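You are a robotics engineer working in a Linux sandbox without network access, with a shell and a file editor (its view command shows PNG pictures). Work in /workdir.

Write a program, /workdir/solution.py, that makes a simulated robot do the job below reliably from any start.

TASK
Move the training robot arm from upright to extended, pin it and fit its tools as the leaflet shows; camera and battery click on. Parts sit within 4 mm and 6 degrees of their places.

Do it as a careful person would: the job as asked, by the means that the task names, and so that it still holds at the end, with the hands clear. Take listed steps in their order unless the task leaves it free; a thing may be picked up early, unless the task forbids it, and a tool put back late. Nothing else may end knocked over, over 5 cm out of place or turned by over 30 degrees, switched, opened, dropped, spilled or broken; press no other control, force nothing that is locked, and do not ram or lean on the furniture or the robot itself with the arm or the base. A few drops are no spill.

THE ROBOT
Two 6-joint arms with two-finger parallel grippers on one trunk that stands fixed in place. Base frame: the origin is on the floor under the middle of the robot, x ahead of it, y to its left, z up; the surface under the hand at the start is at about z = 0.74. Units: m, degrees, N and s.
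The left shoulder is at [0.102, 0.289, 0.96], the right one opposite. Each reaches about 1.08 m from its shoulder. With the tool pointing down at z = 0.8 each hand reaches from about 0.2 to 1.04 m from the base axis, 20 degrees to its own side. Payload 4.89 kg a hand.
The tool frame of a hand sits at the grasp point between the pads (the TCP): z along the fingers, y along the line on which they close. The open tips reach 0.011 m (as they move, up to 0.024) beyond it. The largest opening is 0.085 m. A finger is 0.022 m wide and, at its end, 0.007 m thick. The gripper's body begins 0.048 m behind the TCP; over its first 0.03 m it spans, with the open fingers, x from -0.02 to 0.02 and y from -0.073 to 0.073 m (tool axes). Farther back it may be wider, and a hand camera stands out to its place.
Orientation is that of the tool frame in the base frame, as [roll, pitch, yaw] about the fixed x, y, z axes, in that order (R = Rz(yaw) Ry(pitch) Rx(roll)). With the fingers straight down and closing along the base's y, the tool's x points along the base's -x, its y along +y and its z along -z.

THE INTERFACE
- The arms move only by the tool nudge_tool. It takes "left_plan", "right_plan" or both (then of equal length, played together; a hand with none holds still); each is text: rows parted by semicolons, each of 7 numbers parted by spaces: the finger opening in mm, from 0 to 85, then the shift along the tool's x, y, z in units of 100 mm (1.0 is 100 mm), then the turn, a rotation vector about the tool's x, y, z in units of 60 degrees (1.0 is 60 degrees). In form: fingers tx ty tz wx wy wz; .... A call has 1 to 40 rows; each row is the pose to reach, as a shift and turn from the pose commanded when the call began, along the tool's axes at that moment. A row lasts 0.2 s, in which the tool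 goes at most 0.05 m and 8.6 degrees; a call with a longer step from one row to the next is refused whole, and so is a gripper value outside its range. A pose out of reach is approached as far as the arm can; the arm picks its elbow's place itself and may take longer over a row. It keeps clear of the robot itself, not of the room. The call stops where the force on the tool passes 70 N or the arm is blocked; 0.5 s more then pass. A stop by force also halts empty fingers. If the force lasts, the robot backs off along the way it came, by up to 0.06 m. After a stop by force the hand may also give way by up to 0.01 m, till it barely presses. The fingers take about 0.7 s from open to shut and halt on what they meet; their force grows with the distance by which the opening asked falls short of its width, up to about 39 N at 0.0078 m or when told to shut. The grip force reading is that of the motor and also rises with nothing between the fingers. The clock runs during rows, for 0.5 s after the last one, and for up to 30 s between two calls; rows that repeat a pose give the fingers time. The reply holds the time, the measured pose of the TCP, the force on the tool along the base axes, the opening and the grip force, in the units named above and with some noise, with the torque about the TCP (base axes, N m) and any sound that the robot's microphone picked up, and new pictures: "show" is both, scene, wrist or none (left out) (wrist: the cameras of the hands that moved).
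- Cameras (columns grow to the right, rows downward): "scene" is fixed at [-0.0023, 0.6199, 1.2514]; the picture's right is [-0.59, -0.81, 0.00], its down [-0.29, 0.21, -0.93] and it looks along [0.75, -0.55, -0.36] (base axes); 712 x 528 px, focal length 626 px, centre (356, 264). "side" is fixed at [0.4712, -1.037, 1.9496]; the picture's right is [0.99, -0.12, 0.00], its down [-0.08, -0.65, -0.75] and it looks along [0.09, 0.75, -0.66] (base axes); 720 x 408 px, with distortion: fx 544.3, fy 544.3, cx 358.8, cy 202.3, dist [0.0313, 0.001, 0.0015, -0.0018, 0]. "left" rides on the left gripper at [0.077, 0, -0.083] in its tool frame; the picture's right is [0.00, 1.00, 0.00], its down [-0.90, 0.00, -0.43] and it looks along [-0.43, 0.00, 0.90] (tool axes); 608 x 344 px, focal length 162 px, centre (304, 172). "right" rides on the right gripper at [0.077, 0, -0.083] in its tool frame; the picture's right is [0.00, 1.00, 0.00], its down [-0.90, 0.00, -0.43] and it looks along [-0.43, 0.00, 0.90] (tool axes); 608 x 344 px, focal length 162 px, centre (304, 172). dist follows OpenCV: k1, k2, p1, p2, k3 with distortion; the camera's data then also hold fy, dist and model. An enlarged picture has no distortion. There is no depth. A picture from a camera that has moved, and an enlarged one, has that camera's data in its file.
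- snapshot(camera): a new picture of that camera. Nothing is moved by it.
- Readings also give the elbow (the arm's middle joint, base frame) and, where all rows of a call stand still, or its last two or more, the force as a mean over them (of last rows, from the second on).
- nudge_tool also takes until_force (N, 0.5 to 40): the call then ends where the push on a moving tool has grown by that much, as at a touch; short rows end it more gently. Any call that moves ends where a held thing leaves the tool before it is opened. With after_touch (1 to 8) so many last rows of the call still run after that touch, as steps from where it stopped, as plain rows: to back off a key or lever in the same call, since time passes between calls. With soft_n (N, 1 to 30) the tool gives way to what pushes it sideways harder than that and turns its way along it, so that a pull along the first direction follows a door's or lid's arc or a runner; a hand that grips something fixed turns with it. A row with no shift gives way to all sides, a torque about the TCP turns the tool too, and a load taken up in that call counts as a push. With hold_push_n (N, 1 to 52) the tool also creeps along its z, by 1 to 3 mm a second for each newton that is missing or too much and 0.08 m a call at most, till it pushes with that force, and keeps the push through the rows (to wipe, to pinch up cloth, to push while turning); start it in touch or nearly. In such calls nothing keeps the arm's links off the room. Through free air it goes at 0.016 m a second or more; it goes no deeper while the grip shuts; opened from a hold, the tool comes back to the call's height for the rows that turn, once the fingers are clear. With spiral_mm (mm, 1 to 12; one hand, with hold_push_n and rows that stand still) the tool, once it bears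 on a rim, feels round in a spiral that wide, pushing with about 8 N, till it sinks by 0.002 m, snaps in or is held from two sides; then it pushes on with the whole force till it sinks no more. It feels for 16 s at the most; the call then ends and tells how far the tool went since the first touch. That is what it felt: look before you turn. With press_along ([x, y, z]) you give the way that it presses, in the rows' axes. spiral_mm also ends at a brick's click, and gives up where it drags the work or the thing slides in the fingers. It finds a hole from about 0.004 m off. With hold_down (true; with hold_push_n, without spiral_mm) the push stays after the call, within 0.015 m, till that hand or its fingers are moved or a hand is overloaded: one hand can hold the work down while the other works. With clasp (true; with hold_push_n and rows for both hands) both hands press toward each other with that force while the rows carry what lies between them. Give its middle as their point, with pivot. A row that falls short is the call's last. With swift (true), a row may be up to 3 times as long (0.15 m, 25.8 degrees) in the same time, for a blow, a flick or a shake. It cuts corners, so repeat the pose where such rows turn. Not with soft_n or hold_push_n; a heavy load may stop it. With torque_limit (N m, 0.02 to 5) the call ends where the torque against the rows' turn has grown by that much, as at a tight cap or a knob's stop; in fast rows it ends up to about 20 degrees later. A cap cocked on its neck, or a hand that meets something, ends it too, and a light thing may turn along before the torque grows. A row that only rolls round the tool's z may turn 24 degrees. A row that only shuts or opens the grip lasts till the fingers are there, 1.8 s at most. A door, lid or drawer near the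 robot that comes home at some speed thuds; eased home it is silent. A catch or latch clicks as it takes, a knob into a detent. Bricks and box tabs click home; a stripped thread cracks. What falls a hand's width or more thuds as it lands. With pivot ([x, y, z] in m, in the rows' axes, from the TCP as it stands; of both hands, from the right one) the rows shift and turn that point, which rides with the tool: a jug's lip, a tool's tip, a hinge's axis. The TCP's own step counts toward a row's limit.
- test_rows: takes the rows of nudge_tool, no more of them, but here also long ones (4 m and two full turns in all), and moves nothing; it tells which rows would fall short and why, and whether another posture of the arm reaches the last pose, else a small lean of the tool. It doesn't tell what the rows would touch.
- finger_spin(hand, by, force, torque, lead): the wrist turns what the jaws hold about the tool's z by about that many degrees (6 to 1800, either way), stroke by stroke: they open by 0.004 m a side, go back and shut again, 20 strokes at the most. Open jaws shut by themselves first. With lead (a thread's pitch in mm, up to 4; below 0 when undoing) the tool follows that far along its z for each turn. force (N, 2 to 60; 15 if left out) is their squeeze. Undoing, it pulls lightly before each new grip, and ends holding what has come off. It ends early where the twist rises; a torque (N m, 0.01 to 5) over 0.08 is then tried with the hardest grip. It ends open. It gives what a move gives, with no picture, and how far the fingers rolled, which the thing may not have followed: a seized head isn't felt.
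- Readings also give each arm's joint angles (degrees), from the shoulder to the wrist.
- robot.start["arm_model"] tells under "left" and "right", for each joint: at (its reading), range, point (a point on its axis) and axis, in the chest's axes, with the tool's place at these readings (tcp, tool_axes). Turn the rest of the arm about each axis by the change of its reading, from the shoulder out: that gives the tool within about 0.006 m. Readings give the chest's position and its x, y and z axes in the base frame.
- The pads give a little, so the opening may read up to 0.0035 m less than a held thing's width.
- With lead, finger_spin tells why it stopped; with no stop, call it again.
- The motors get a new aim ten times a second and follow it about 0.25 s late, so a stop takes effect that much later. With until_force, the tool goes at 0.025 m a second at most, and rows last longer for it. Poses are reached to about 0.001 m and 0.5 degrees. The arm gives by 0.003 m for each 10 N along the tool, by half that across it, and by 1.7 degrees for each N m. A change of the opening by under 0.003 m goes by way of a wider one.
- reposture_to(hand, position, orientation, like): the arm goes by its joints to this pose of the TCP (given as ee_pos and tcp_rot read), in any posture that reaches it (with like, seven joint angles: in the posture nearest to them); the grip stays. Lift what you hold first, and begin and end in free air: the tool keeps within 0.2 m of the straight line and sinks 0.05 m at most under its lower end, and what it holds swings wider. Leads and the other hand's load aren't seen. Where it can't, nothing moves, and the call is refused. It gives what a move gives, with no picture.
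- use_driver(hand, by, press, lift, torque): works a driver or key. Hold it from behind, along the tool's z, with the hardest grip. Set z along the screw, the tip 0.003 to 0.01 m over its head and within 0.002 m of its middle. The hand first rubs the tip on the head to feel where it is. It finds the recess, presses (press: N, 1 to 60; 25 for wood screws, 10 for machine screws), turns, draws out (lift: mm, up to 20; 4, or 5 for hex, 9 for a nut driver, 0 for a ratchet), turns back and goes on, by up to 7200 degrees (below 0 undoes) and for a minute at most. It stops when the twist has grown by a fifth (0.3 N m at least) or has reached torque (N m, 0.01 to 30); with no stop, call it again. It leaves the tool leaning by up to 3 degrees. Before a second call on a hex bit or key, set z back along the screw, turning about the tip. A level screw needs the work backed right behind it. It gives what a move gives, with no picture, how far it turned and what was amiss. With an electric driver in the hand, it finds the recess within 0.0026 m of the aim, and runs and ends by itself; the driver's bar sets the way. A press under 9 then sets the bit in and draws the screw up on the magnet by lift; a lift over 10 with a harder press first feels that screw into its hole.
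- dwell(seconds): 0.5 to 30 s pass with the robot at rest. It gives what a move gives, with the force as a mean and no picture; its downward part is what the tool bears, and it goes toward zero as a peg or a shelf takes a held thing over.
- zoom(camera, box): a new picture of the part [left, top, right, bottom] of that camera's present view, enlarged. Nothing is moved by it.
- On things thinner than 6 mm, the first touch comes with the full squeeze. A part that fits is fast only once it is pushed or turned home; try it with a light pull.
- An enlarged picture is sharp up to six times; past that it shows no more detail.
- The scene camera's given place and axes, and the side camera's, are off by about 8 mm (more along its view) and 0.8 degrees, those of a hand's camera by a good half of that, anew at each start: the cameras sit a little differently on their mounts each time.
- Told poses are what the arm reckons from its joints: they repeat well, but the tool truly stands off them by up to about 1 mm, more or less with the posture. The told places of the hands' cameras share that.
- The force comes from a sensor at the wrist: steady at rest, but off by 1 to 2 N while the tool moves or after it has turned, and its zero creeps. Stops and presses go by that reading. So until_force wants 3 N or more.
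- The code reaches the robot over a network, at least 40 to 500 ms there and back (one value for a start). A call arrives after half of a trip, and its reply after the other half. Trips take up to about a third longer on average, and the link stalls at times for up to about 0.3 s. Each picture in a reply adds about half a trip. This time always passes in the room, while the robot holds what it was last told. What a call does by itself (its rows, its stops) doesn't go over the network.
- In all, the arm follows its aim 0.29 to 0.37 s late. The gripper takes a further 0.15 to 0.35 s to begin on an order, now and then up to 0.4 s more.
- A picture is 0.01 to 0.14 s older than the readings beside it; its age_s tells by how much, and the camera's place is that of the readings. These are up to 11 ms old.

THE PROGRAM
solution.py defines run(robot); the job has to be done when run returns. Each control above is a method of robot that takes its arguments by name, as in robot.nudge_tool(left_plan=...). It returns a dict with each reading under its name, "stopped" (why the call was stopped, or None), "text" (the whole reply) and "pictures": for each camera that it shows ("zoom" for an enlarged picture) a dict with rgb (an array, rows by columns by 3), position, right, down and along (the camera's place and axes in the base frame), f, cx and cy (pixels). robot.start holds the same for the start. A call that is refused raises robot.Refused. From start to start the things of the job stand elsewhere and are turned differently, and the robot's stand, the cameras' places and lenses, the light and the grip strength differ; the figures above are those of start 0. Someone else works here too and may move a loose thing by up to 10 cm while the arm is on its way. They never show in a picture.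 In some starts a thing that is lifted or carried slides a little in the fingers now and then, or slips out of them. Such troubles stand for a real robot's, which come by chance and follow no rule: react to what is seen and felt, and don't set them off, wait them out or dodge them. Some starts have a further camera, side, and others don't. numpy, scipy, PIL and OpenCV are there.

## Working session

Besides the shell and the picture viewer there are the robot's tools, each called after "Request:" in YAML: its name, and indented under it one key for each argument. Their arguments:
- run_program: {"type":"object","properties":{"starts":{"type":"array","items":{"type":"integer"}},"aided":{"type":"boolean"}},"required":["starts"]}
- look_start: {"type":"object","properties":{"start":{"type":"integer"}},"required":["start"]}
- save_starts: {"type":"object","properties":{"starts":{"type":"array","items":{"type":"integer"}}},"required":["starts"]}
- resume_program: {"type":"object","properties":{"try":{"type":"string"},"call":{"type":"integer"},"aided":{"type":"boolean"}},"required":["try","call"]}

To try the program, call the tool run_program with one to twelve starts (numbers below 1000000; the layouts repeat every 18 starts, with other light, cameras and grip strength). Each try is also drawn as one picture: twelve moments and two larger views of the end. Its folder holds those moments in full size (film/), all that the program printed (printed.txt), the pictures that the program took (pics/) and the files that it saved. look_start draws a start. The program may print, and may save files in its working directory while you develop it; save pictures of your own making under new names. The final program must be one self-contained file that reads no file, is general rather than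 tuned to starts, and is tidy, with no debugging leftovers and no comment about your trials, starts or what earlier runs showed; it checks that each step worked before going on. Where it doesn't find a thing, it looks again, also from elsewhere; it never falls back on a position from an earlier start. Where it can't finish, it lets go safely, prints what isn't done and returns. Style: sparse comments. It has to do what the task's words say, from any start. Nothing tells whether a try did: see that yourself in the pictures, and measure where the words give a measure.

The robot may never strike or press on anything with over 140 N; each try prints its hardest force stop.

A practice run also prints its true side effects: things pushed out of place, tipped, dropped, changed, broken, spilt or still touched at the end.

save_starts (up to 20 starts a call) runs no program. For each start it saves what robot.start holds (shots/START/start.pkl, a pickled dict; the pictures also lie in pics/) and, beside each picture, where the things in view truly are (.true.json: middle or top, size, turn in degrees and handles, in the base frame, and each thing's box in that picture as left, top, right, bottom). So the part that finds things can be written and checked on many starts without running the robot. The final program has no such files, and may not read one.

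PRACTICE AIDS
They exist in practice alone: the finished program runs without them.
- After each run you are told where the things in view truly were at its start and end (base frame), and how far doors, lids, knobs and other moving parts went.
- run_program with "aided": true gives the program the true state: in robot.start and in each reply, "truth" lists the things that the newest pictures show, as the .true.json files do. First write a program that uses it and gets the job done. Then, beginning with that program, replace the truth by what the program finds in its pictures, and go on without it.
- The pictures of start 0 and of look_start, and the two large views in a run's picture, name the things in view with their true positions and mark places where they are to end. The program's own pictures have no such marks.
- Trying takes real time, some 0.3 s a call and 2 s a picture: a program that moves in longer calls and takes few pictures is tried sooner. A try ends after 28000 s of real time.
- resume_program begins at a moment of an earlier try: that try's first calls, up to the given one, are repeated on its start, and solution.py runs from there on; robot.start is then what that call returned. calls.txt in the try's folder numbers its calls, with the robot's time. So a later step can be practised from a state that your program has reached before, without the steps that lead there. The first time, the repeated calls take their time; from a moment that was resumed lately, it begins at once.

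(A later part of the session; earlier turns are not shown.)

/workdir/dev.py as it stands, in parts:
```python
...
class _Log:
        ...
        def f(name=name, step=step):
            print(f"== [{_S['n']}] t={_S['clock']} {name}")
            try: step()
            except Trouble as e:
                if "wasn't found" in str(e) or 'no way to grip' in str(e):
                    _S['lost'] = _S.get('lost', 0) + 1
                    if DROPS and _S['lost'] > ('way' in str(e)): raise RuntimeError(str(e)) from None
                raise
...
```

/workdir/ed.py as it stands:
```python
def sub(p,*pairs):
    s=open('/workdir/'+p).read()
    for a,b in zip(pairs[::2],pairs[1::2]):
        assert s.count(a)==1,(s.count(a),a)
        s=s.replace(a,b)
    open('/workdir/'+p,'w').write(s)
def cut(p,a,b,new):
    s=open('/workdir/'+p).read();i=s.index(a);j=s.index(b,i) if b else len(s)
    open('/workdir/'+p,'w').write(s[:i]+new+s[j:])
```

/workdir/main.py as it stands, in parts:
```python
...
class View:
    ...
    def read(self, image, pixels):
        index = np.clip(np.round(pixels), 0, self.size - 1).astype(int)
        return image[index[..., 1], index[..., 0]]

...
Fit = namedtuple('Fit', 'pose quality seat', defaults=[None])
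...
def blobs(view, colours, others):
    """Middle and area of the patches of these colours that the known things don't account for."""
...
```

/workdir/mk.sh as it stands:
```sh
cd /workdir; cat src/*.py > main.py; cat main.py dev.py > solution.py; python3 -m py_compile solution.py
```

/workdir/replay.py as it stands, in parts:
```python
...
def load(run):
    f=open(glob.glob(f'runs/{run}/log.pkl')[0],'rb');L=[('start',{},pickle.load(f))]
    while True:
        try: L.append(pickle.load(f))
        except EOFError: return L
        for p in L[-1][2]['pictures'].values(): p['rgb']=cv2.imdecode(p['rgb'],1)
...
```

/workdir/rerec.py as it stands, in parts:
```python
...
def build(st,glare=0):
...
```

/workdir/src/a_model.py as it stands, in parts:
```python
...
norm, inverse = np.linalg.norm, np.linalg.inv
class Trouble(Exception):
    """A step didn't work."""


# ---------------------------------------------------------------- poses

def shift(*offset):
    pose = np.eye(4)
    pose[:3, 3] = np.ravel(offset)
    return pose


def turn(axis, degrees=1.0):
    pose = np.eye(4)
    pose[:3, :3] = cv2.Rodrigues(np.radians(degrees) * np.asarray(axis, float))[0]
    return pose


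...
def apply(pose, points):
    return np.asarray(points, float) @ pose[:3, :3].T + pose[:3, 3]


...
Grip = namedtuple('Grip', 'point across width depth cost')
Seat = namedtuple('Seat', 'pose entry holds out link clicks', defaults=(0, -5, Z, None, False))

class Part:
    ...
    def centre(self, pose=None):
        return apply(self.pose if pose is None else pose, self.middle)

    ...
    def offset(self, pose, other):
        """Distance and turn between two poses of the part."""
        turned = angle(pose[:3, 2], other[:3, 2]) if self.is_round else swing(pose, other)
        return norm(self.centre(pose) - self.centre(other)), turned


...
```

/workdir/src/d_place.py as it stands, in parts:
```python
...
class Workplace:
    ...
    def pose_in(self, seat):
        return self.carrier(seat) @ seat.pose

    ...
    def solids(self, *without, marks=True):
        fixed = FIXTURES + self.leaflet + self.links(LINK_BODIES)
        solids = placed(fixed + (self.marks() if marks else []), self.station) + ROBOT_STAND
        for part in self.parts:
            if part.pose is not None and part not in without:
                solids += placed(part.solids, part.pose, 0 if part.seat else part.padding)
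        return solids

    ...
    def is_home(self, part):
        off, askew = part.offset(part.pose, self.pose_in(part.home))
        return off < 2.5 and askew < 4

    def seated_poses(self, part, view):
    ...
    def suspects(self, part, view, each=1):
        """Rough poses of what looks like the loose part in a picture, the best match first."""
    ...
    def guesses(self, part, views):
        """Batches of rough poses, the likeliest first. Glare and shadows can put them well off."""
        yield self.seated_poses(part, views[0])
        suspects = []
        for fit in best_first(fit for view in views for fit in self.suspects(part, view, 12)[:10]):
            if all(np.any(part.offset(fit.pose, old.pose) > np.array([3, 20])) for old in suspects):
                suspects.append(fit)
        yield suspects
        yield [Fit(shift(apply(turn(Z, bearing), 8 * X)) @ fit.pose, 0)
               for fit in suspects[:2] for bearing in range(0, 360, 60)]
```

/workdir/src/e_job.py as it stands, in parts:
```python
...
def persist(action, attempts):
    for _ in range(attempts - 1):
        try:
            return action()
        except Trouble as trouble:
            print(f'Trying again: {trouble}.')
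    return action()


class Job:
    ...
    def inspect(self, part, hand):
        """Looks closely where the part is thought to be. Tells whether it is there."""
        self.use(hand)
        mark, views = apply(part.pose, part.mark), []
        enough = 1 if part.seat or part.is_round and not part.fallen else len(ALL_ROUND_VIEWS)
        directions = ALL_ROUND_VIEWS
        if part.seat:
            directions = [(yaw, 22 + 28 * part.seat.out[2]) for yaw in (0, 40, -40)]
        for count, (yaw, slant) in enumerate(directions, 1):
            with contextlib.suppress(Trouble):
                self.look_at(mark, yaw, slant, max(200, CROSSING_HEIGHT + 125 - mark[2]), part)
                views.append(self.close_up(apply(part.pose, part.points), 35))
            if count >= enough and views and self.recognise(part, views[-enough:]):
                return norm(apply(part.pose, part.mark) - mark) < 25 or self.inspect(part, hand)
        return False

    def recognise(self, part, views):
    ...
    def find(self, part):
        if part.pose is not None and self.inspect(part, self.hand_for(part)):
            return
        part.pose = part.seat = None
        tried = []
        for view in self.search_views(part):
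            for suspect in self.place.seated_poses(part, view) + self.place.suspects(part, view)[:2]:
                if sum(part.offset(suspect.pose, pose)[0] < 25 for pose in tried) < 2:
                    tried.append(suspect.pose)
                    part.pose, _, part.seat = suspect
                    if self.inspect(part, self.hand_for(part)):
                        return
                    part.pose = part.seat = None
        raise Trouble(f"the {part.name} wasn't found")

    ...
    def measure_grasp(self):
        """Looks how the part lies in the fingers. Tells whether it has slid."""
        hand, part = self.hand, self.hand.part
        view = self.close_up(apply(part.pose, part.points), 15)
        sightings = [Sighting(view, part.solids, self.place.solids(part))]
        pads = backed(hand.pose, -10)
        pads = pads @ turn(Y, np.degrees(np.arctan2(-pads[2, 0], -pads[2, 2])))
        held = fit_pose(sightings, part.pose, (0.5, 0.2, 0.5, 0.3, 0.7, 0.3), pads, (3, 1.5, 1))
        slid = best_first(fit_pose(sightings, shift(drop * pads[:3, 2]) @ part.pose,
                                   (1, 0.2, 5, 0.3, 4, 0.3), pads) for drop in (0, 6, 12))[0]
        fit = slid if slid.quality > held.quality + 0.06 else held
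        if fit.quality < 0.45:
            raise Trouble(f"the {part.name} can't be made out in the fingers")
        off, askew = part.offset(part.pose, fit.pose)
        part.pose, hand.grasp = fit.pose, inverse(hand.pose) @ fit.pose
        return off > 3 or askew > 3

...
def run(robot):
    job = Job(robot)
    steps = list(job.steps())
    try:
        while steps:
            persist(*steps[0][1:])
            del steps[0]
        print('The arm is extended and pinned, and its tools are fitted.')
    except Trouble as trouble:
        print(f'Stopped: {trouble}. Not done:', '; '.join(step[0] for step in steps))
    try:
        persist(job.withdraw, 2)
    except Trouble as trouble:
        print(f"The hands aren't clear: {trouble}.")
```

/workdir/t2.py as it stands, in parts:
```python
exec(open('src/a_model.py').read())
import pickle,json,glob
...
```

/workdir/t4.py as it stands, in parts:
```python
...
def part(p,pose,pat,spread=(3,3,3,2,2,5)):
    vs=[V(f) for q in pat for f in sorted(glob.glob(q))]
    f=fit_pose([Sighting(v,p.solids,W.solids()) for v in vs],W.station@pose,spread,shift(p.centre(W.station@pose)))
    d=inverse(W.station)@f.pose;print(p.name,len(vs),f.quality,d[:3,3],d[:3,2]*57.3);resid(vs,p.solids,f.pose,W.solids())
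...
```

```bash
cd /workdir && export OMP_NUM_THREADS=1; python3 - <<'EOF'
from rerec import *
for r,n in (('019_start20',209),('019_start22',234),('021_start40',192),('021_start46',199),('021_start46',201)):
    st=[s for s in pickle.load(open(f'recs/{r}.pkl','rb')) if s['n']==n][0]
    job,part,(v,)=build(st,100);p=job.place
    print(apply(inverse(p.station),part.centre()),[(b[0],int(b[1])) for b in blobs(v,part.colours,p.solids(part))[:3]],[(round(f.quality,2),part.centre(f.pose)-st['truth'][0]) for f in p.suspects(part,v,12)[:4]])
EOF
```

```text
[-221.8 -196.7   16. ] [(array([295.7,  42.9]), 10743), (array([313.9, 146.7]), 4795)] []
[-159.4   92.2   15.5] [(array([320.3, 136.6]), 6180)] [(np.float64(0.37), array([-6.2, 13.9,  1.5]))]
[-159.1   92.3   15.4] [(array([316.9, 138.8]), 5778)] [(np.float64(0.36), array([-7.6, 13.9,  0.6]))]
[131.6  33.1  15.6] [(array([419.6, 100. ]), 374), (array([377.2, 142.2]), 208), (array([376.2, 187.5]), 117)] []
[128.6  37.2  15.6] [(array([411.2, 109.1]), 371), (array([369.2, 149.9]), 236), (array([368.5, 194.5]), 106)] []
```

```bash
cd /workdir && export OMP_NUM_THREADS=1; python3 - <<'EOF'
from ed import *
sub('src/d_place.py',"""        yield suspects
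        yield [Fit(shift(apply(turn(Z, bearing), 8 * X)) @ fit.pose, 0)
               for fit in suspects[:2] for bearing in range(0, 360, 60)]
""","""        yield suspects + ([] if part.seat or part.pose is None else [Fit(part.pose, 0)])
        yield [Fit(shift(apply(turn(Z, 36 * i), (7, 14)[i % 2] * X)) @ fit.pose, 0)
               for fit in suspects[:2] for i in range(10)]
""")
EOF
sh mk.sh; (timeout 500 python3 rerec.py 0 1 90 > o1.txt & timeout 500 python3 rerec.py 0 1 > o2.txt; wait); cat o1.txt | tail -15; tail -25 o2.txt
```

```text
124 calls 85 s
019_start23 143 inspect camera 3  False -> True err 0.3 [0 0]
019_start26 66 <genexpr> nutrunner 1  False -> True err 1.6 [0 0]
019_start26 67 <genexpr> nutrunner 1  False -> True err 1.5 [0 0]
019_start26 68 <genexpr> nutrunner 1  False -> True err 1.6 [0 0]
019_start26 69 <genexpr> nutrunner 1  False -> True err 1.6 [0 0]
020_start31 243 <genexpr> nutrunner 1 fallen False -> True err 1.4 [0 0]
020_start31 248 <genexpr> nutrunner 1 fallen False -> True err 1.2 [0 0]
020_start31 255 <genexpr> nutrunner 1 fallen False -> True err 1.8 [0 0]
020_start32 100 inspect pin 1  False -> True err 2.0 [0 0]
020_start32 107 inspect pin 1  False -> True err 1.9 [0 0]
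020_start32 109 inspect pin 1  False -> True err 2.1 [0 0]
020_start36 51 <genexpr> battery 1  False -> True err 1.5 [0 0]
021_start32 114 <genexpr> battery 1  False -> True err 0.6 [0 0]
021_start44 66 <genexpr> nutrunner 1  True -> True err 1.7 [3.7 0. ]
021_start46 188 inspect battery 1  False -> True err 1.2 [0 0]
021_start46 195 inspect battery 1  False -> True err 1.2 [0 0]
021_start46 197 inspect battery 1  False -> True err 1.4 [0 0]
021_start46 288 <genexpr> battery 1 fallen False -> True err 614.0 [0 0]
669 calls 265 s
```

```bash
cd /workdir && export OMP_NUM_THREADS=1; python3 - <<'EOF'
from ed import *
sub('src/a_model.py','''    """A step didn't work."""
''','''    """A step didn't work."""


class Lost(Trouble):
    """A part was looked for everywhere in vain."""
''')
sub('src/e_job.py',"""        except Trouble as trouble:
            print(f'Trying""","""        except Lost:
            raise
        except Trouble as trouble:
            print(f'Trying""","""raise Trouble(f"the {part.name} wasn't found")""","""raise Lost(f"the {part.name} wasn't found")""",
"""        print(f'Stopped: {trouble}. Not done:', '; '.join(step[0] for step in steps))""","""        print(f"Stopped: {trouble}. Not done: {'; '.join(step[0] for step in steps)}.")""")
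EOF
cat > qs.py <<'EOF'
"""qs.py PREFIX..: lowest accepted fit qualities by kind"""
import sys,glob,re,collections
Q=collections.defaultdict(dict);H=collections.defaultdict(list)
for p in sys.argv[1:]:
  for d in glob.glob(f'runs/{p}*'):
    L=open(d+'/log.txt').read().split('\n');ok=set(re.findall(r'\[(\d+)\] recognise \w+ True views 1 seat (\w)','\n'.join(L)));ok=dict(ok)
    for l in L:
        m=re.match(r' *\[(\d+)\] fit (\w+) q=([\d.]+) d=\[.*?\]\[.*?\] ?(\w*)',l)
        if m and int(m[1])<340:
            n,w,q,part=m.groups()
            if w=='recognise':
                if n not in ok: continue
                w+=ok[n]
            k=d[5:8]+'/'+d[14:]+':'+n
            if float(q)>0: Q[w,part][k]=max(Q[w,part].get(k,0),float(q))
        m=re.match(r' *\[(\d+)\] recognise (\w+) True.*seat True.*from home \[ *([\d.]+)',l)
        if m and float(m[3])<50: H[m[2]].append((float(m[3]),d[5:8]+'/'+d[14:]+':'+m[1]))
for k,v in sorted(Q.items()): print(*k,len(v),*[f'{q}({r})' for r,q in sorted(v.items(),key=lambda x:x[1])[:3]])
for k,v in H.items(): print('home',k,*sorted(v)[-3:])
EOF
sh mk.sh; python3 qs.py 019 020 021
```

```text
aim battery 58 0.8(019/18:196) 0.84(019/18:194) 0.85(020/35:234)
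aim camera 60 0.68(020/30:209) 0.73(020/30:211) 0.77(019/22:167)
aim nutrunner 62 0.79(019/22:216) 0.79(019/22:218) 0.87(021/39:175)
aim pin 186 0.75(021/46:61) 0.76(019/28:109) 0.76(020/32:85)
match_link  93 0.71(021/39:130) 0.83(021/39:128) 0.83(021/39:163)
measure_grasp battery 28 0.68(020/35:238) 0.75(021/40:204) 0.77(021/42:217)
measure_grasp camera 31 0.54(019/22:171) 0.57(019/22:173) 0.76(021/32:150)
measure_grasp nutrunner 28 0.63(021/41:194) 0.65(021/43:190) 0.68(021/46:175)
measure_grasp pin 91 0.83(019/18:89) 0.87(021/46:67) 0.89(020/31:163)
measure_station station 103 0.72(019/19:10) 0.73(020/32:10) 0.75(020/35:10)
read_joint  60 0.94(020/35:20) 0.96(020/33:28) 0.96(020/30:19)
recogniseF battery 60 0.64(019/18:51) 0.82(021/43:50) 0.83(019/25:50)
recogniseF camera 35 0.63(019/22:49) 0.64(020/30:185) 0.72(021/40:141)
recogniseF nutrunner 62 0.63(021/44:66) 0.85(020/31:236) 0.88(019/24:49)
recogniseT battery 52 0.67(019/22:264) 0.7(020/37:244) 0.72(021/32:216)
recogniseT camera 54 0.81(021/42:235) 0.84(021/42:180) 0.89(019/22:182)
recogniseT nutrunner 53 0.67(020/37:244) 0.69(019/22:264) 0.72(021/38:205)
recogniseT pin 203 0.75(021/45:112) 0.79(019/22:99) 0.8(021/43:88)
survey  30 0.85(020/36:11) 0.86(020/37:11) 0.88(020/35:11)
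home pin (1.3, '021/44:79') (1.7, '019/21:75') (1.7, '021/42:235')
home camera (0.5, '021/44:164') (0.6, '021/41:237') (0.6, '021/45:268')
home nutrunner (1.0, '021/42:235') (1.0, '021/45:236') (1.4, '021/41:237')
home battery (1.1, '020/37:237') (1.1, '021/41:230') (1.2, '021/41:237')
```

```bash
cd /workdir && export OMP_NUM_THREADS=1; python3 - <<'EOF'
from ed import *
sub('src/d_place.py',"""        off, askew = part.offset(part.pose, self.pose_in(part.home))
        return off < 2.5 and askew < 4
""","""        return part.seat is part.home and (inverse(self.pose_in(part.home)) @ part.pose)[2, 3] < 2.6
""")
sub('src/e_job.py',"""            raise Trouble(f"the {part.name} can't be made out in the fingers")
""","""            return False
""")
sub('src/a_model.py',"defaults=(0, -5, Z, None, False)","defaults=(0, -15, Z, None, False)")
EOF
sh mk.sh; cp main.py main_022.py; python3 plan.py same 9 11 -v
```

```text
9 [560.  50.] ok  {'ms': 'rrlr', 'cost': 15, 'puts': 6}  5s
10 [660. 450.] ok  {'ms': 'll', 'cost': 7, 'puts': 6}  5s
```

Request:
run_program:
  starts: [46,47,48,49,50,51,52,53,54,55,56,57]
  aided: true

```text
start 46: the program ran to its end; ended at 511 s after 233 calls; force stops 0; side effects: none; picture: runs/022_start46/film.png
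truly, at the start (base frame, m): lock pin middle [0.647, 0.665, 0.774], turned -90.0 degrees; lock pin middle [0.647, 0.615, 0.774], turned -90.0 degrees; lock pin middle [0.647, 0.565, 0.774], turned -90.0 degrees; model nutrunner middle [0.536, 0.291, 0.816], turned 132.0 degrees; round battery middle [0.658, -0.051, 0.755], turned -98.0 degrees; vision camera middle [0.536, 0.601, 0.754], turned -134.0 degrees; wrist ring middle [0.66, 0.458, 1.095], turned to -0.0 degrees (shut 0.0, open 75.0); forearm middle [0.688, 0.451, 1.024], turned to -0.0 degrees (shut 0.0, open 55.0); upper arm middle [0.66, 0.45, 0.895], turned to -0.0 degrees (shut 0.0, open 50.0)
truly, at the end (base frame, m): lock pin middle [0.655, 0.468, 0.835], turned -90.0 degrees; lock pin middle [0.655, 0.344, 0.936], turned -90.0 degrees; lock pin middle [0.655, 0.22, 0.898], turned -90.0 degrees; model nutrunner middle [0.66, 0.165, 0.877], turned 141.0 degrees; round battery middle [0.66, 0.165, 0.961], turned -99.0 degrees; vision camera middle [0.688, 0.273, 0.937], turned -90.0 degrees
truly, parts that move: wrist ring turns from 0 (shut) to 75 (open) degrees: -0 at the start, -0 to 75 on the way, 75 at the end; forearm turns from 0 (shut) to 55 (open) degrees: -0 at the start, -0 to 55 on the way, 55 at the end; upper arm turns from 0 (shut) to 50 (open) degrees: -0 at the start, -0 to 50 on the way, 50 at the end
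[195] Trying again: the battery isn't where it was.
[232] The arm is extended and pinned, and its tools are fitted.

start 47: the program ran to its end; ended at 607 s after 255 calls; force stops 0; side effects: none; picture: runs/022_start47/film.png
truly, at the start (base frame, m): lock pin middle [0.647, 0.365, 0.774], turned -90.0 degrees; lock pin middle [0.647, 0.315, 0.774], turned -90.0 degrees; lock pin middle [0.647, 0.265, 0.774], turned -90.0 degrees; model nutrunner middle [0.679, -0.2, 0.816], turned 124.0 degrees; round battery middle [0.726, -0.276, 0.755], turned 19.0 degrees; vision camera middle [0.557, -0.014, 0.754], turned 27.0 degrees; wrist ring middle [0.66, 0.158, 1.095], turned to -0.0 degrees (shut 0.0, open 75.0); forearm middle [0.688, 0.151, 1.024], turned to -0.0 degrees (shut 0.0, open 55.0); upper arm middle [0.66, 0.15, 0.895], turned to -0.0 degrees (shut 0.0, open 50.0); leaflet middle [0.912, 0.454, 0.873], turned -85.0 degrees
truly, at the end (base frame, m): lock pin middle [0.655, 0.168, 0.835], turned -90.0 degrees; lock pin middle [0.655, 0.044, 0.936], turned -90.0 degrees; lock pin middle [0.655, -0.08, 0.898], turned -90.0 degrees; model nutrunner middle [0.66, -0.135, 0.877], turned 124.0 degrees; round battery middle [0.66, -0.135, 0.961], turned 21.0 degrees; vision camera middle [0.688, -0.027, 0.937], turned -90.0 degrees
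truly, parts that move: wrist ring turns from 0 (shut) to 75 (open) degrees: -0 at the start, -0 to 75 on the way, 75 at the end; forearm turns from 0 (shut) to 55 (open) degrees: -0 at the start, -0 to 55 on the way, 55 at the end; upper arm turns from 0 (shut) to 50 (open) degrees: -0 at the start, -0 to 50 on the way, 50 at the end
[253] The arm is extended and pinned, and its tools are fitted.

start 48: the program ran to its end; ended at 626 s after 269 calls; force stops 0; side effects: none; picture: runs/022_start48/film.png
truly, at the start (base frame, m): lock pin middle [0.647, 0.265, 0.774], turned -90.0 degrees; lock pin middle [0.647, 0.215, 0.774], turned -90.0 degrees; lock pin middle [0.647, 0.165, 0.774], turned -90.0 degrees; model nutrunner middle [0.482, -0.185, 0.816], turned 152.0 degrees; round battery middle [0.575, -0.234, 0.755], turned -59.0 degrees; vision camera middle [0.721, 0.155, 0.754], turned -114.0 degrees; forearm middle [0.688, 0.051, 1.024], turned to -0.0 degrees (shut 0.0, open 55.0); wrist ring middle [0.66, 0.058, 1.095], turned to -0.0 degrees (shut 0.0, open 75.0); upper arm middle [0.66, 0.05, 0.895], turned to -0.0 degrees (shut 0.0, open 50.0)
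truly, at the end (base frame, m): lock pin middle [0.655, 0.068, 0.835], turned -90.0 degrees; lock pin middle [0.655, -0.056, 0.936], turned -90.0 degrees; lock pin middle [0.655, -0.18, 0.898], turned -90.0 degrees; model nutrunner middle [0.66, -0.235, 0.877], turned 153.0 degrees; round battery middle [0.66, -0.235, 0.961], turned -58.0 degrees; vision camera middle [0.688, -0.127, 0.937], turned -90.0 degrees
truly, parts that move: forearm turns from 0 (shut) to 55 (open) degrees: -0 at the start, -0 to 55 on the way, 55 at the end; wrist ring turns from 0 (shut) to 75 (open) degrees: -0 at the start, -0 to 75 on the way, 75 at the end; upper arm turns from 0 (shut) to 50 (open) degrees: -0 at the start, -0 to 50 on the way, 50 at the end
[267] The arm is extended and pinned, and its tools are fitted.

start 49: the program ran to its end; ended at 983 s after 381 calls; force stops 0; side effects: none; picture: runs/022_start49/film.png
truly, at the start (base frame, m): lock pin middle [0.747, 0.165, 0.774], turned -90.0 degrees; lock pin middle [0.747, 0.115, 0.774], turned -90.0 degrees; lock pin middle [0.747, 0.065, 0.774], turned -90.0 degrees; model nutrunner middle [0.573, -0.361, 0.816], turned 140.0 degrees; round battery middle [0.608, -0.104, 0.755], turned -99.0 degrees; vision camera middle [0.637, -0.036, 0.754], turned 8.0 degrees; wrist ring middle [0.76, -0.042, 1.095], turned to -0.0 degrees (shut 0.0, open 75.0); forearm middle [0.788, -0.049, 1.024], turned to -0.0 degrees (shut 0.0, open 55.0); upper arm middle [0.76, -0.05, 0.895], turned to -0.0 degrees (shut 0.0, open 50.0); leaflet middle [0.959, 0.233, 0.873], turned -105.0 degrees
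truly, at the end (base frame, m): lock pin middle [0.755, -0.032, 0.835], turned -90.0 degrees; lock pin middle [0.755, -0.156, 0.936], turned -90.0 degrees; lock pin middle [0.755, -0.28, 0.898], turned -90.0 degrees; model nutrunner middle [0.76, -0.335, 0.877], turned 141.0 degrees; round battery middle [0.76, -0.335, 0.961], turned -102.0 degrees; vision camera middle [0.788, -0.227, 0.937], turned -90.0 degrees
truly, parts that move: wrist ring turns from 0 (shut) to 75 (open) degrees: -0 at the start, -0 to 75 on the way, 75 at the end; forearm turns from 0 (shut) to 55 (open) degrees: -0 at the start, -0 to 55 on the way, 55 at the end; upper arm turns from 0 (shut) to 50 (open) degrees: -0 at the start, -0 to 50 on the way, 50 at the end
[173] Trying again: the camera slipped out of the fingers.
[194] Trying again: the camera isn't where it was.
[287] Trying again: the camera slipped out of the fingers.
[379] The arm is extended and pinned, and its tools are fitted.

start 50: the program ran to its end; ended at 936 s after 390 calls; force stops 0; side effects: none; picture: runs/022_start50/film.png
truly, at the start (base frame, m): lock pin middle [0.697, 0.615, 0.774], turned -90.0 degrees; lock pin middle [0.697, 0.565, 0.774], turned -90.0 degrees; lock pin middle [0.697, 0.515, 0.774], turned -90.0 degrees; model nutrunner middle [0.558, 0.019, 0.816], turned 10.0 degrees; round battery middle [0.598, 0.072, 0.755], turned -171.0 degrees; vision camera middle [0.525, 0.096, 0.754], turned -134.0 degrees; wrist ring middle [0.71, 0.408, 1.095], turned to -0.0 degrees (shut 0.0, open 75.0); forearm middle [0.738, 0.401, 1.024], turned to -0.0 degrees (shut 0.0, open 55.0); upper arm middle [0.71, 0.4, 0.895], turned to -0.0 degrees (shut 0.0, open 50.0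)
truly, at the end (base frame, m): lock pin middle [0.705, 0.418, 0.835], turned -90.0 degrees; lock pin middle [0.705, 0.294, 0.936], turned -90.0 degrees; lock pin middle [0.705, 0.17, 0.898], turned -90.0 degrees; model nutrunner middle [0.71, 0.115, 0.877], turned 107.0 degrees; round battery middle [0.71, 0.115, 0.961], turned -165.0 degrees; vision camera middle [0.738, 0.223, 0.937], turned -90.0 degrees
truly, parts that move: wrist ring turns from 0 (shut) to 75 (open) degrees: -0 at the start, -0 to 75 on the way, 75 at the end; forearm turns from 0 (shut) to 55 (open) degrees: -0 at the start, -0 to 55 on the way, 55 at the end; upper arm turns from 0 (shut) to 50 (open) degrees: -0 at the start, -0 to 50 on the way, 50 at the end
[177] Trying again: the nutrunner slipped out of the fingers.
[201] Trying again: the nutrunner slipped out of the fingers.
[242] Trying again: the nutrunner slipped out of the fingers.
[277] Trying again: the nutrunner slipped out of the fingers.
[389] The arm is extended and pinned, and its tools are fitted.

start 51: the program ran to its end; ended at 641 s after 275 calls; force stops 0; side effects: none; picture: runs/022_start51/film.png
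truly, at the start (base frame, m): lock pin middle [0.447, 0.265, 0.774], turned -90.0 degrees; lock pin middle [0.447, 0.215, 0.774], turned -90.0 degrees; lock pin middle [0.447, 0.165, 0.774], turned -90.0 degrees; model nutrunner middle [0.348, -0.023, 0.816], turned 63.0 degrees; round battery middle [0.276, 0.018, 0.755], turned -110.0 degrees; vision camera middle [0.302, -0.229, 0.754], turned -11.0 degrees; forearm middle [0.488, 0.051, 1.024], turned to -0.0 degrees (shut 0.0, open 55.0); wrist ring middle [0.46, 0.058, 1.095], turned to -0.0 degrees (shut 0.0, open 75.0); leaflet middle [0.684, 0.332, 0.873], turned -106.0 degrees; upper arm middle [0.46, 0.05, 0.895], turned to -0.0 degrees (shut 0.0, open 50.0)
truly, at the end (base frame, m): lock pin middle [0.455, 0.068, 0.835], turned -90.0 degrees; lock pin middle [0.455, -0.055, 0.936], turned -90.0 degrees; lock pin middle [0.455, -0.18, 0.898], turned -90.0 degrees; model nutrunner middle [0.46, -0.234, 0.877], turned 61.0 degrees; round battery middle [0.46, -0.234, 0.961], turned -111.0 degrees; vision camera middle [0.488, -0.127, 0.937], turned -90.0 degrees
truly, parts that move: forearm turns from 0 (shut) to 55 (open) degrees: -0 at the start, -0 to 55 on the way, 55 at the end; wrist ring turns from 0 (shut) to 75 (open) degrees: -0 at the start, -0 to 75 on the way, 75 at the end; upper arm turns from 0 (shut) to 50 (open) degrees: -0 at the start, -0 to 50 on the way, 50 at the end
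[174] Trying again: the camera isn't where it was.
[274] The arm is extended and pinned, and its tools are fitted.

start 52: the program ran to its end; ended at 601 s after 271 calls; force stops 0; side effects: none; picture: runs/022_start52/film.png
truly, at the start (base frame, m): lock pin middle [0.647, 0.265, 0.774], turned -90.0 degrees; lock pin middle [0.647, 0.215, 0.774], turned -90.0 degrees; lock pin middle [0.647, 0.165, 0.774], turned -90.0 degrees; model nutrunner middle [0.825, -0.246, 0.816], turned -68.0 degrees; round battery middle [0.466, -0.269, 0.755], turned -145.0 degrees; vision camera middle [0.525, -0.12, 0.754], turned -142.0 degrees; wrist ring middle [0.66, 0.058, 1.095], turned to -0.0 degrees (shut 0.0, open 75.0); forearm middle [0.688, 0.051, 1.024], turned to -0.0 degrees (shut 0.0, open 55.0); upper arm middle [0.66, 0.05, 0.895], turned to -0.0 degrees (shut 0.0, open 50.0)
truly, at the end (base frame, m): lock pin middle [0.655, 0.068, 0.835], turned -90.0 degrees; lock pin middle [0.655, -0.056, 0.936], turned -90.0 degrees; lock pin middle [0.655, -0.18, 0.898], turned -90.0 degrees; model nutrunner middle [0.66, -0.235, 0.877], turned -70.0 degrees; round battery middle [0.66, -0.235, 0.961], turned -146.0 degrees; vision camera middle [0.688, -0.127, 0.937], turned -90.0 degrees
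truly, parts that move: wrist ring turns from 0 (shut) to 75 (open) degrees: -0 at the start, -0 to 75 on the way, 75 at the end; forearm turns from 0 (shut) to 55 (open) degrees: -0 at the start, -0 to 55 on the way, 55 at the end; upper arm turns from 0 (shut) to 50 (open) degrees: -0 at the start, -0 to 50 on the way, 50 at the end
[165] Trying again: the camera isn't where it was.
[269] The arm is extended and pinned, and its tools are fitted.

start 53: the program ran to its end; ended at 511 s after 220 calls; force stops 0; side effects: none; picture: runs/022_start53/film.png
truly, at the start (base frame, m): lock pin middle [0.747, 0.565, 0.774], turned -90.0 degrees; lock pin middle [0.747, 0.515, 0.774], turned -90.0 degrees; lock pin middle [0.747, 0.465, 0.774], turned -90.0 degrees; model nutrunner middle [0.659, 0.183, 0.816], turned -14.0 degrees; round battery middle [0.572, 0.018, 0.755], turned 121.0 degrees; vision camera middle [0.576, 0.572, 0.754], turned -178.0 degrees; wrist ring middle [0.76, 0.358, 1.095], turned to -0.0 degrees (shut 0.0, open 75.0); forearm middle [0.788, 0.351, 1.024], turned to -0.0 degrees (shut 0.0, open 55.0); upper arm middle [0.76, 0.35, 0.895], turned to -0.0 degrees (shut 0.0, open 50.0)
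truly, at the end (base frame, m): lock pin middle [0.755, 0.368, 0.835], turned -90.0 degrees; lock pin middle [0.755, 0.244, 0.936], turned -90.0 degrees; lock pin middle [0.755, 0.12, 0.898], turned -90.0 degrees; model nutrunner middle [0.76, 0.065, 0.877], turned -11.0 degrees; round battery middle [0.76, 0.065, 0.961], turned 119.0 degrees; vision camera middle [0.788, 0.173, 0.937], turned -90.0 degrees
truly, parts that move: wrist ring turns from 0 (shut) to 75 (open) degrees: -0 at the start, -0 to 75 on the way, 75 at the end; forearm turns from 0 (shut) to 55 (open) degrees: -0 at the start, -0 to 55 on the way, 55 at the end; upper arm turns from 0 (shut) to 50 (open) degrees: -0 at the start, -0 to 50 on the way, 50 at the end
[218] The arm is extended and pinned, and its tools are fitted.

start 54: the program ran to its end; ended at 549 s after 232 calls; force stops 0; side effects: none; picture: runs/022_start54/film.png
truly, at the start (base frame, m): lock pin middle [0.697, 0.415, 0.774], turned -90.0 degrees; lock pin middle [0.697, 0.365, 0.774], turned -90.0 degrees; lock pin middle [0.697, 0.315, 0.774], turned -90.0 degrees; model nutrunner middle [0.602, -0.105, 0.816], turned -94.0 degrees; round battery middle [0.617, -0.036, 0.755], turned -22.0 degrees; vision camera middle [0.577, 0.131, 0.754], turned 169.0 degrees; wrist ring middle [0.71, 0.208, 1.095], turned to -0.0 degrees (shut 0.0, open 75.0); forearm middle [0.738, 0.201, 1.024], turned to -0.0 degrees (shut 0.0, open 55.0); upper arm middle [0.71, 0.2, 0.895], turned to -0.0 degrees (shut 0.0, open 50.0); leaflet middle [0.944, 0.361, 0.873], turned -75.0 degrees
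truly, at the end (base frame, m): lock pin middle [0.704, 0.218, 0.835], turned -90.0 degrees; lock pin middle [0.704, 0.094, 0.936], turned -90.0 degrees; lock pin middle [0.705, -0.03, 0.898], turned -90.0 degrees; model nutrunner middle [0.71, -0.085, 0.877], turned -91.0 degrees; round battery middle [0.71, -0.085, 0.961], turned -78.0 degrees; vision camera middle [0.738, 0.023, 0.937], turned -90.0 degrees
truly, parts that move: wrist ring turns from 0 (shut) to 75 (open) degrees: -0 at the start, -0 to 75 on the way, 75 at the end; forearm turns from 0 (shut) to 55 (open) degrees: -0 at the start, -0 to 55 on the way, 55 at the end; upper arm turns from 0 (shut) to 50 (open) degrees: -0 at the start, -0 to 50 on the way, 50 at the end
[230] The arm is extended and pinned, and its tools are fitted.

start 55: the program ran to its end; ended at 589 s after 231 calls; force stops 0; side effects: none; picture: runs/022_start55/film.png
truly, at the start (base frame, m): lock pin middle [0.547, 0.365, 0.774], turned -90.0 degrees; lock pin middle [0.547, 0.315, 0.774], turned -90.0 degrees; lock pin middle [0.547, 0.265, 0.774], turned -90.0 degrees; model nutrunner middle [0.646, -0.342, 0.816], turned -164.0 degrees; round battery middle [0.398, 0.1, 0.755], turned -146.0 degrees; vision camera middle [0.46, -0.03, 0.754], turned 52.0 degrees; wrist ring middle [0.56, 0.158, 1.095], turned to -0.0 degrees (shut 0.0, open 75.0); forearm middle [0.588, 0.151, 1.024], turned to -0.0 degrees (shut 0.0, open 55.0); upper arm middle [0.56, 0.15, 0.895], turned to -0.0 degrees (shut 0.0, open 50.0); leaflet middle [0.874, 0.401, 0.873], turned -99.0 degrees
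truly, at the end (base frame, m): lock pin middle [0.555, 0.168, 0.835], turned -90.0 degrees; lock pin middle [0.555, 0.044, 0.936], turned -90.0 degrees; lock pin middle [0.555, -0.08, 0.898], turned -90.0 degrees; model nutrunner middle [0.56, -0.135, 0.877], turned -166.0 degrees; round battery middle [0.56, -0.135, 0.961], turned -142.0 degrees; vision camera middle [0.588, -0.027, 0.937], turned -90.0 degrees
truly, parts that move: wrist ring turns from 0 (shut) to 75 (open) degrees: -0 at the start, -0 to 75 on the way, 75 at the end; forearm turns from 0 (shut) to 55 (open) degrees: -0 at the start, -0 to 55 on the way, 55 at the end; upper arm turns from 0 (shut) to 50 (open) degrees: -0 at the start, -0 to 50 on the way, 50 at the end
[229] The arm is extended and pinned, and its tools are fitted.

start 56: the program ran to its end; ended at 578 s after 242 calls; force stops 0; side effects: none; picture: runs/022_start56/film.png
truly, at the start (base frame, m): lock pin middle [0.547, 0.215, 0.774], turned -90.0 degrees; lock pin middle [0.547, 0.165, 0.774], turned -90.0 degrees; lock pin middle [0.547, 0.115, 0.774], turned -90.0 degrees; model nutrunner middle [0.441, -0.306, 0.816], turned -153.0 degrees; round battery middle [0.347, -0.145, 0.755], turned 171.0 degrees; vision camera middle [0.374, 0.014, 0.754], turned -99.0 degrees; forearm middle [0.588, 0.001, 1.024], turned to -0.0 degrees (shut 0.0, open 55.0); wrist ring middle [0.56, 0.008, 1.095], turned to -0.0 degrees (shut 0.0, open 75.0); leaflet middle [0.751, 0.19, 0.873], turned -75.0 degrees; upper arm middle [0.56, 0.0, 0.895], turned to -0.0 degrees (shut 0.0, open 50.0)
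truly, at the end (base frame, m): lock pin middle [0.555, 0.018, 0.835], turned -90.0 degrees; lock pin middle [0.555, -0.106, 0.936], turned -90.0 degrees; lock pin middle [0.555, -0.23, 0.898], turned -90.0 degrees; model nutrunner middle [0.56, -0.285, 0.877], turned -156.0 degrees; round battery middle [0.56, -0.285, 0.961], turned 173.0 degrees; vision camera middle [0.588, -0.177, 0.937], turned -90.0 degrees
truly, parts that move: forearm turns from 0 (shut) to 55 (open) degrees: -0 at the start, -0 to 55 on the way, 55 at the end; wrist ring turns from 0 (shut) to 75 (open) degrees: -0 at the start, -0 to 75 on the way, 75 at the end; upper arm turns from 0 (shut) to 50 (open) degrees: -0 at the start, -0 to 50 on the way, 50 at the end
[241] The arm is extended and pinned, and its tools are fitted.

start 57: the program ran to its end; ended at 450 s after 218 calls; force stops 0; side effects: none; picture: runs/022_start57/film.png
truly, at the start (base frame, m): lock pin middle [0.497, 0.165, 0.774], turned -90.0 degrees; lock pin middle [0.497, 0.115, 0.774], turned -90.0 degrees; lock pin middle [0.497, 0.065, 0.774], turned -90.0 degrees; model nutrunner middle [0.439, -0.203, 0.816], turned -65.0 degrees; round battery middle [0.35, -0.417, 0.755], turned 103.0 degrees; vision camera middle [0.308, -0.357, 0.754], turned -106.0 degrees; wrist ring middle [0.51, -0.042, 1.095], turned to -0.0 degrees (shut 0.0, open 75.0); forearm middle [0.538, -0.049, 1.024], turned to -0.0 degrees (shut 0.0, open 55.0); upper arm middle [0.51, -0.05, 0.895], turned to -0.0 degrees (shut 0.0, open 50.0); leaflet middle [0.732, 0.261, 0.873], turned -96.0 degrees; small clip box middle [0.815, -0.65, 0.764], turned -90.0 degrees
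truly, at the end (base frame, m): lock pin middle [0.505, -0.032, 0.835], turned -90.0 degrees; lock pin middle [0.505, -0.156, 0.936], turned -90.0 degrees; lock pin middle [0.505, -0.28, 0.898], turned -90.0 degrees; model nutrunner middle [0.51, -0.335, 0.877], turned -65.0 degrees; round battery middle [0.51, -0.335, 0.961], turned 102.0 degrees; vision camera middle [0.538, -0.227, 0.937], turned -90.0 degrees
truly, parts that move: wrist ring turns from 0 (shut) to 75 (open) degrees: -0 at the start, -0 to 75 on the way, 75 at the end; forearm turns from 0 (shut) to 55 (open) degrees: -0 at the start, -0 to 55 on the way, 55 at the end; upper arm turns from 0 (shut) to 50 (open) degrees: -0 at the start, -0 to 50 on the way, 50 at the end
[217] The arm is extended and pinned, and its tools are fitted.
```

```bash
cd /workdir; grep -E "^ *\[(1[6-9][0-9]|[23][0-9][0-9])\]|Trying" runs/022_start50/log.txt | grep -E "INHAND|NOTE|Trying|take .*width [1-9]|force': 15|press_in|measure_grasp nut|recognise nutrunner.*views 3" | sed 's/  */ /g; s/(right hand)//; s/(left hand)//' | cut -c2-112 | awk '!/ take /{if(t)print t; t=""; print; next}{t=$0}' | head -60
```

```text
[167] take left nutrunner width 30 cost 0.1 open 52 coords [-39. 638.2 879.8 -0. 0. 2.7] (0.0s)
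[175] feel {'force': 15, 'step': 5} hit=False short [-0.5 0.3 -0.1] F [ 0.1 0.3 -1.9] gap 29.6 (0.0s)
[176] INHAND off [ 30.3 -13.4 173.2] tilt -0.3 gap 0.0 24.7 tcp [ 588.9 33.7 1053.1]
[176] NOTE ['heard: thud', 'stopped in row 12 : the held thing left the tool; the commanded pose is now the mea
rying again: the nutrunner slipped out of the fingers.
[191] recognise nutrunner True views 3 seat False err [-1.1 -1.4 -0.1] yaw 6.3/18.0 tilt 0.0/0 from home [188.2
[191] take left nutrunner width 30 cost 1.6 open 52 coords [-38.7 643.5 879.3 -1.6 14.9 6.3] (0.1s)
[199] feel {'force': 15, 'step': 5} hit=False short [ 0.1 0.1 -0.4] F [-0.3 0.8 -2.8] gap 29.6 (0.0s)
[200] INHAND off [-27.4 -6. 172. ] tilt -0.3 gap 0.0 24.2 tcp [ 583.5 27.2 1052.9]
[200] NOTE ['heard: thud', 'stopped in row 11 : the held thing left the tool; the commanded pose is now the mea
rying again: the nutrunner slipped out of the fingers.
[215] recognise nutrunner True views 3 seat False err [-1.4 -1.5 -0. ] yaw 1.3/19.0 tilt 0.0/0 from home [187.4
[215] take right nutrunner width 30 cost 1.6 open 52 coords [-39.1 640.3 879.4 0.3 -15. 1.3] (0.1s)
[232] recognise nutrunner True views 3 seat False err [ 0.6 -0.9 -0.7] yaw 11.4/19.0 tilt 0.0/0 from home [187.
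[232] take right nutrunner width 30 cost 1.6 open 52 coords [ 41.2 663.6 878.8 -0.9 -15. -3.6] (0.1s)
[240] feel {'force': 15, 'step': 5} hit=False short [-0.3 -0.2 -0.5] F [ 1. 0.6 -2. ] gap 30.0 (0.0s)
[241] INHAND off [ 45.1 -0.1 163. ] tilt -0.4 gap 0.0 24.3 tcp [ 559.5 17.2 1049.4]
[241] NOTE ['stopped in row 9 : the held thing left the tool; the commanded pose is now the measured one']
rying again: the nutrunner slipped out of the fingers.
[267] recognise nutrunner True views 3 seat False err [-1.5 -1. -0.6] yaw 5.8/-15.0 tilt 0.0/0 from home [187.2
[267] take left nutrunner width 30 cost 1.6 open 52 coords [-39.2 642.1 878.8 1.5 -14.9 5.8] (0.1s)
[275] feel {'force': 15, 'step': 5} hit=False short [ 0.2 -0.2 0.1] F [ 0.4 0.9 -1.6] gap 30.0 (0.0s)
[276] INHAND off [ 68.6 -83.5 220.1] tilt 89.9 gap 0.0 24.0 tcp [ 589.6 32.2 1048.7]
[276] NOTE ['heard: thud', 'stopped in row 12 : the held thing left the tool; the commanded pose is now the mea
rying again: the nutrunner slipped out of the fingers.
[299] recognise nutrunner True views 3 seat False err [-2.1 -1.1 -0.6] yaw -71.6/21.0 tilt 90.0/90 from home [2
[299] take right nutrunner width 28 cost 9.4 open 50 coords [-43.6 749.9 770.9 28.1 10.5 -69.5] (0.4s)
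[320] recognise nutrunner True views 3 seat False err [-0. -1. -0.6] yaw -70.7/21.0 tilt 90.0/90 from home [239
[320] take right nutrunner width 28 cost 9.4 open 50 coords [ 30.6 634.5 770.9 28.1 10.6 -69.3] (0.3s)
[330] feel {'force': 15, 'step': 5} hit=False short [-0.4 0.2 -0.1] F [-0.1 0.1 -2.1] gap 29.6 (0.0s)
[333] measure_grasp nutrunner False err [-0. -0.3 0.2] yaw -135.0/108.0 tilt 0.9/0 (0.4s)
[339] press_in nutrunner True left [0.3 0.6 1. ] (0.0s)
[359] take left battery width 30 cost 2.3 open 52 coords [-33.1 639.6 775.5 0. 0. -4.1] (0.8s)
[369] feel {'force': 15, 'step': 5} hit=False short [-0.5 0.3 0.2] F [-0.5 0.1 -1.6] gap 29.6 (0.0s)
[372] INHAND off [-2.2 2.1 -0.3] tilt -0.4 gap 0.0296 29.7 tcp [ 708.6 114.1 1001.6]
[373] INHAND off [-2.1 2.1 -0.5] tilt -0.4 gap 0.0296 29.8 tcp [708.7 115.1 993.4]
[374] NOTE ['heard: snap']
[375] press_in battery True left [-0.2 -0.3 0.4] snap (0.0s)
```

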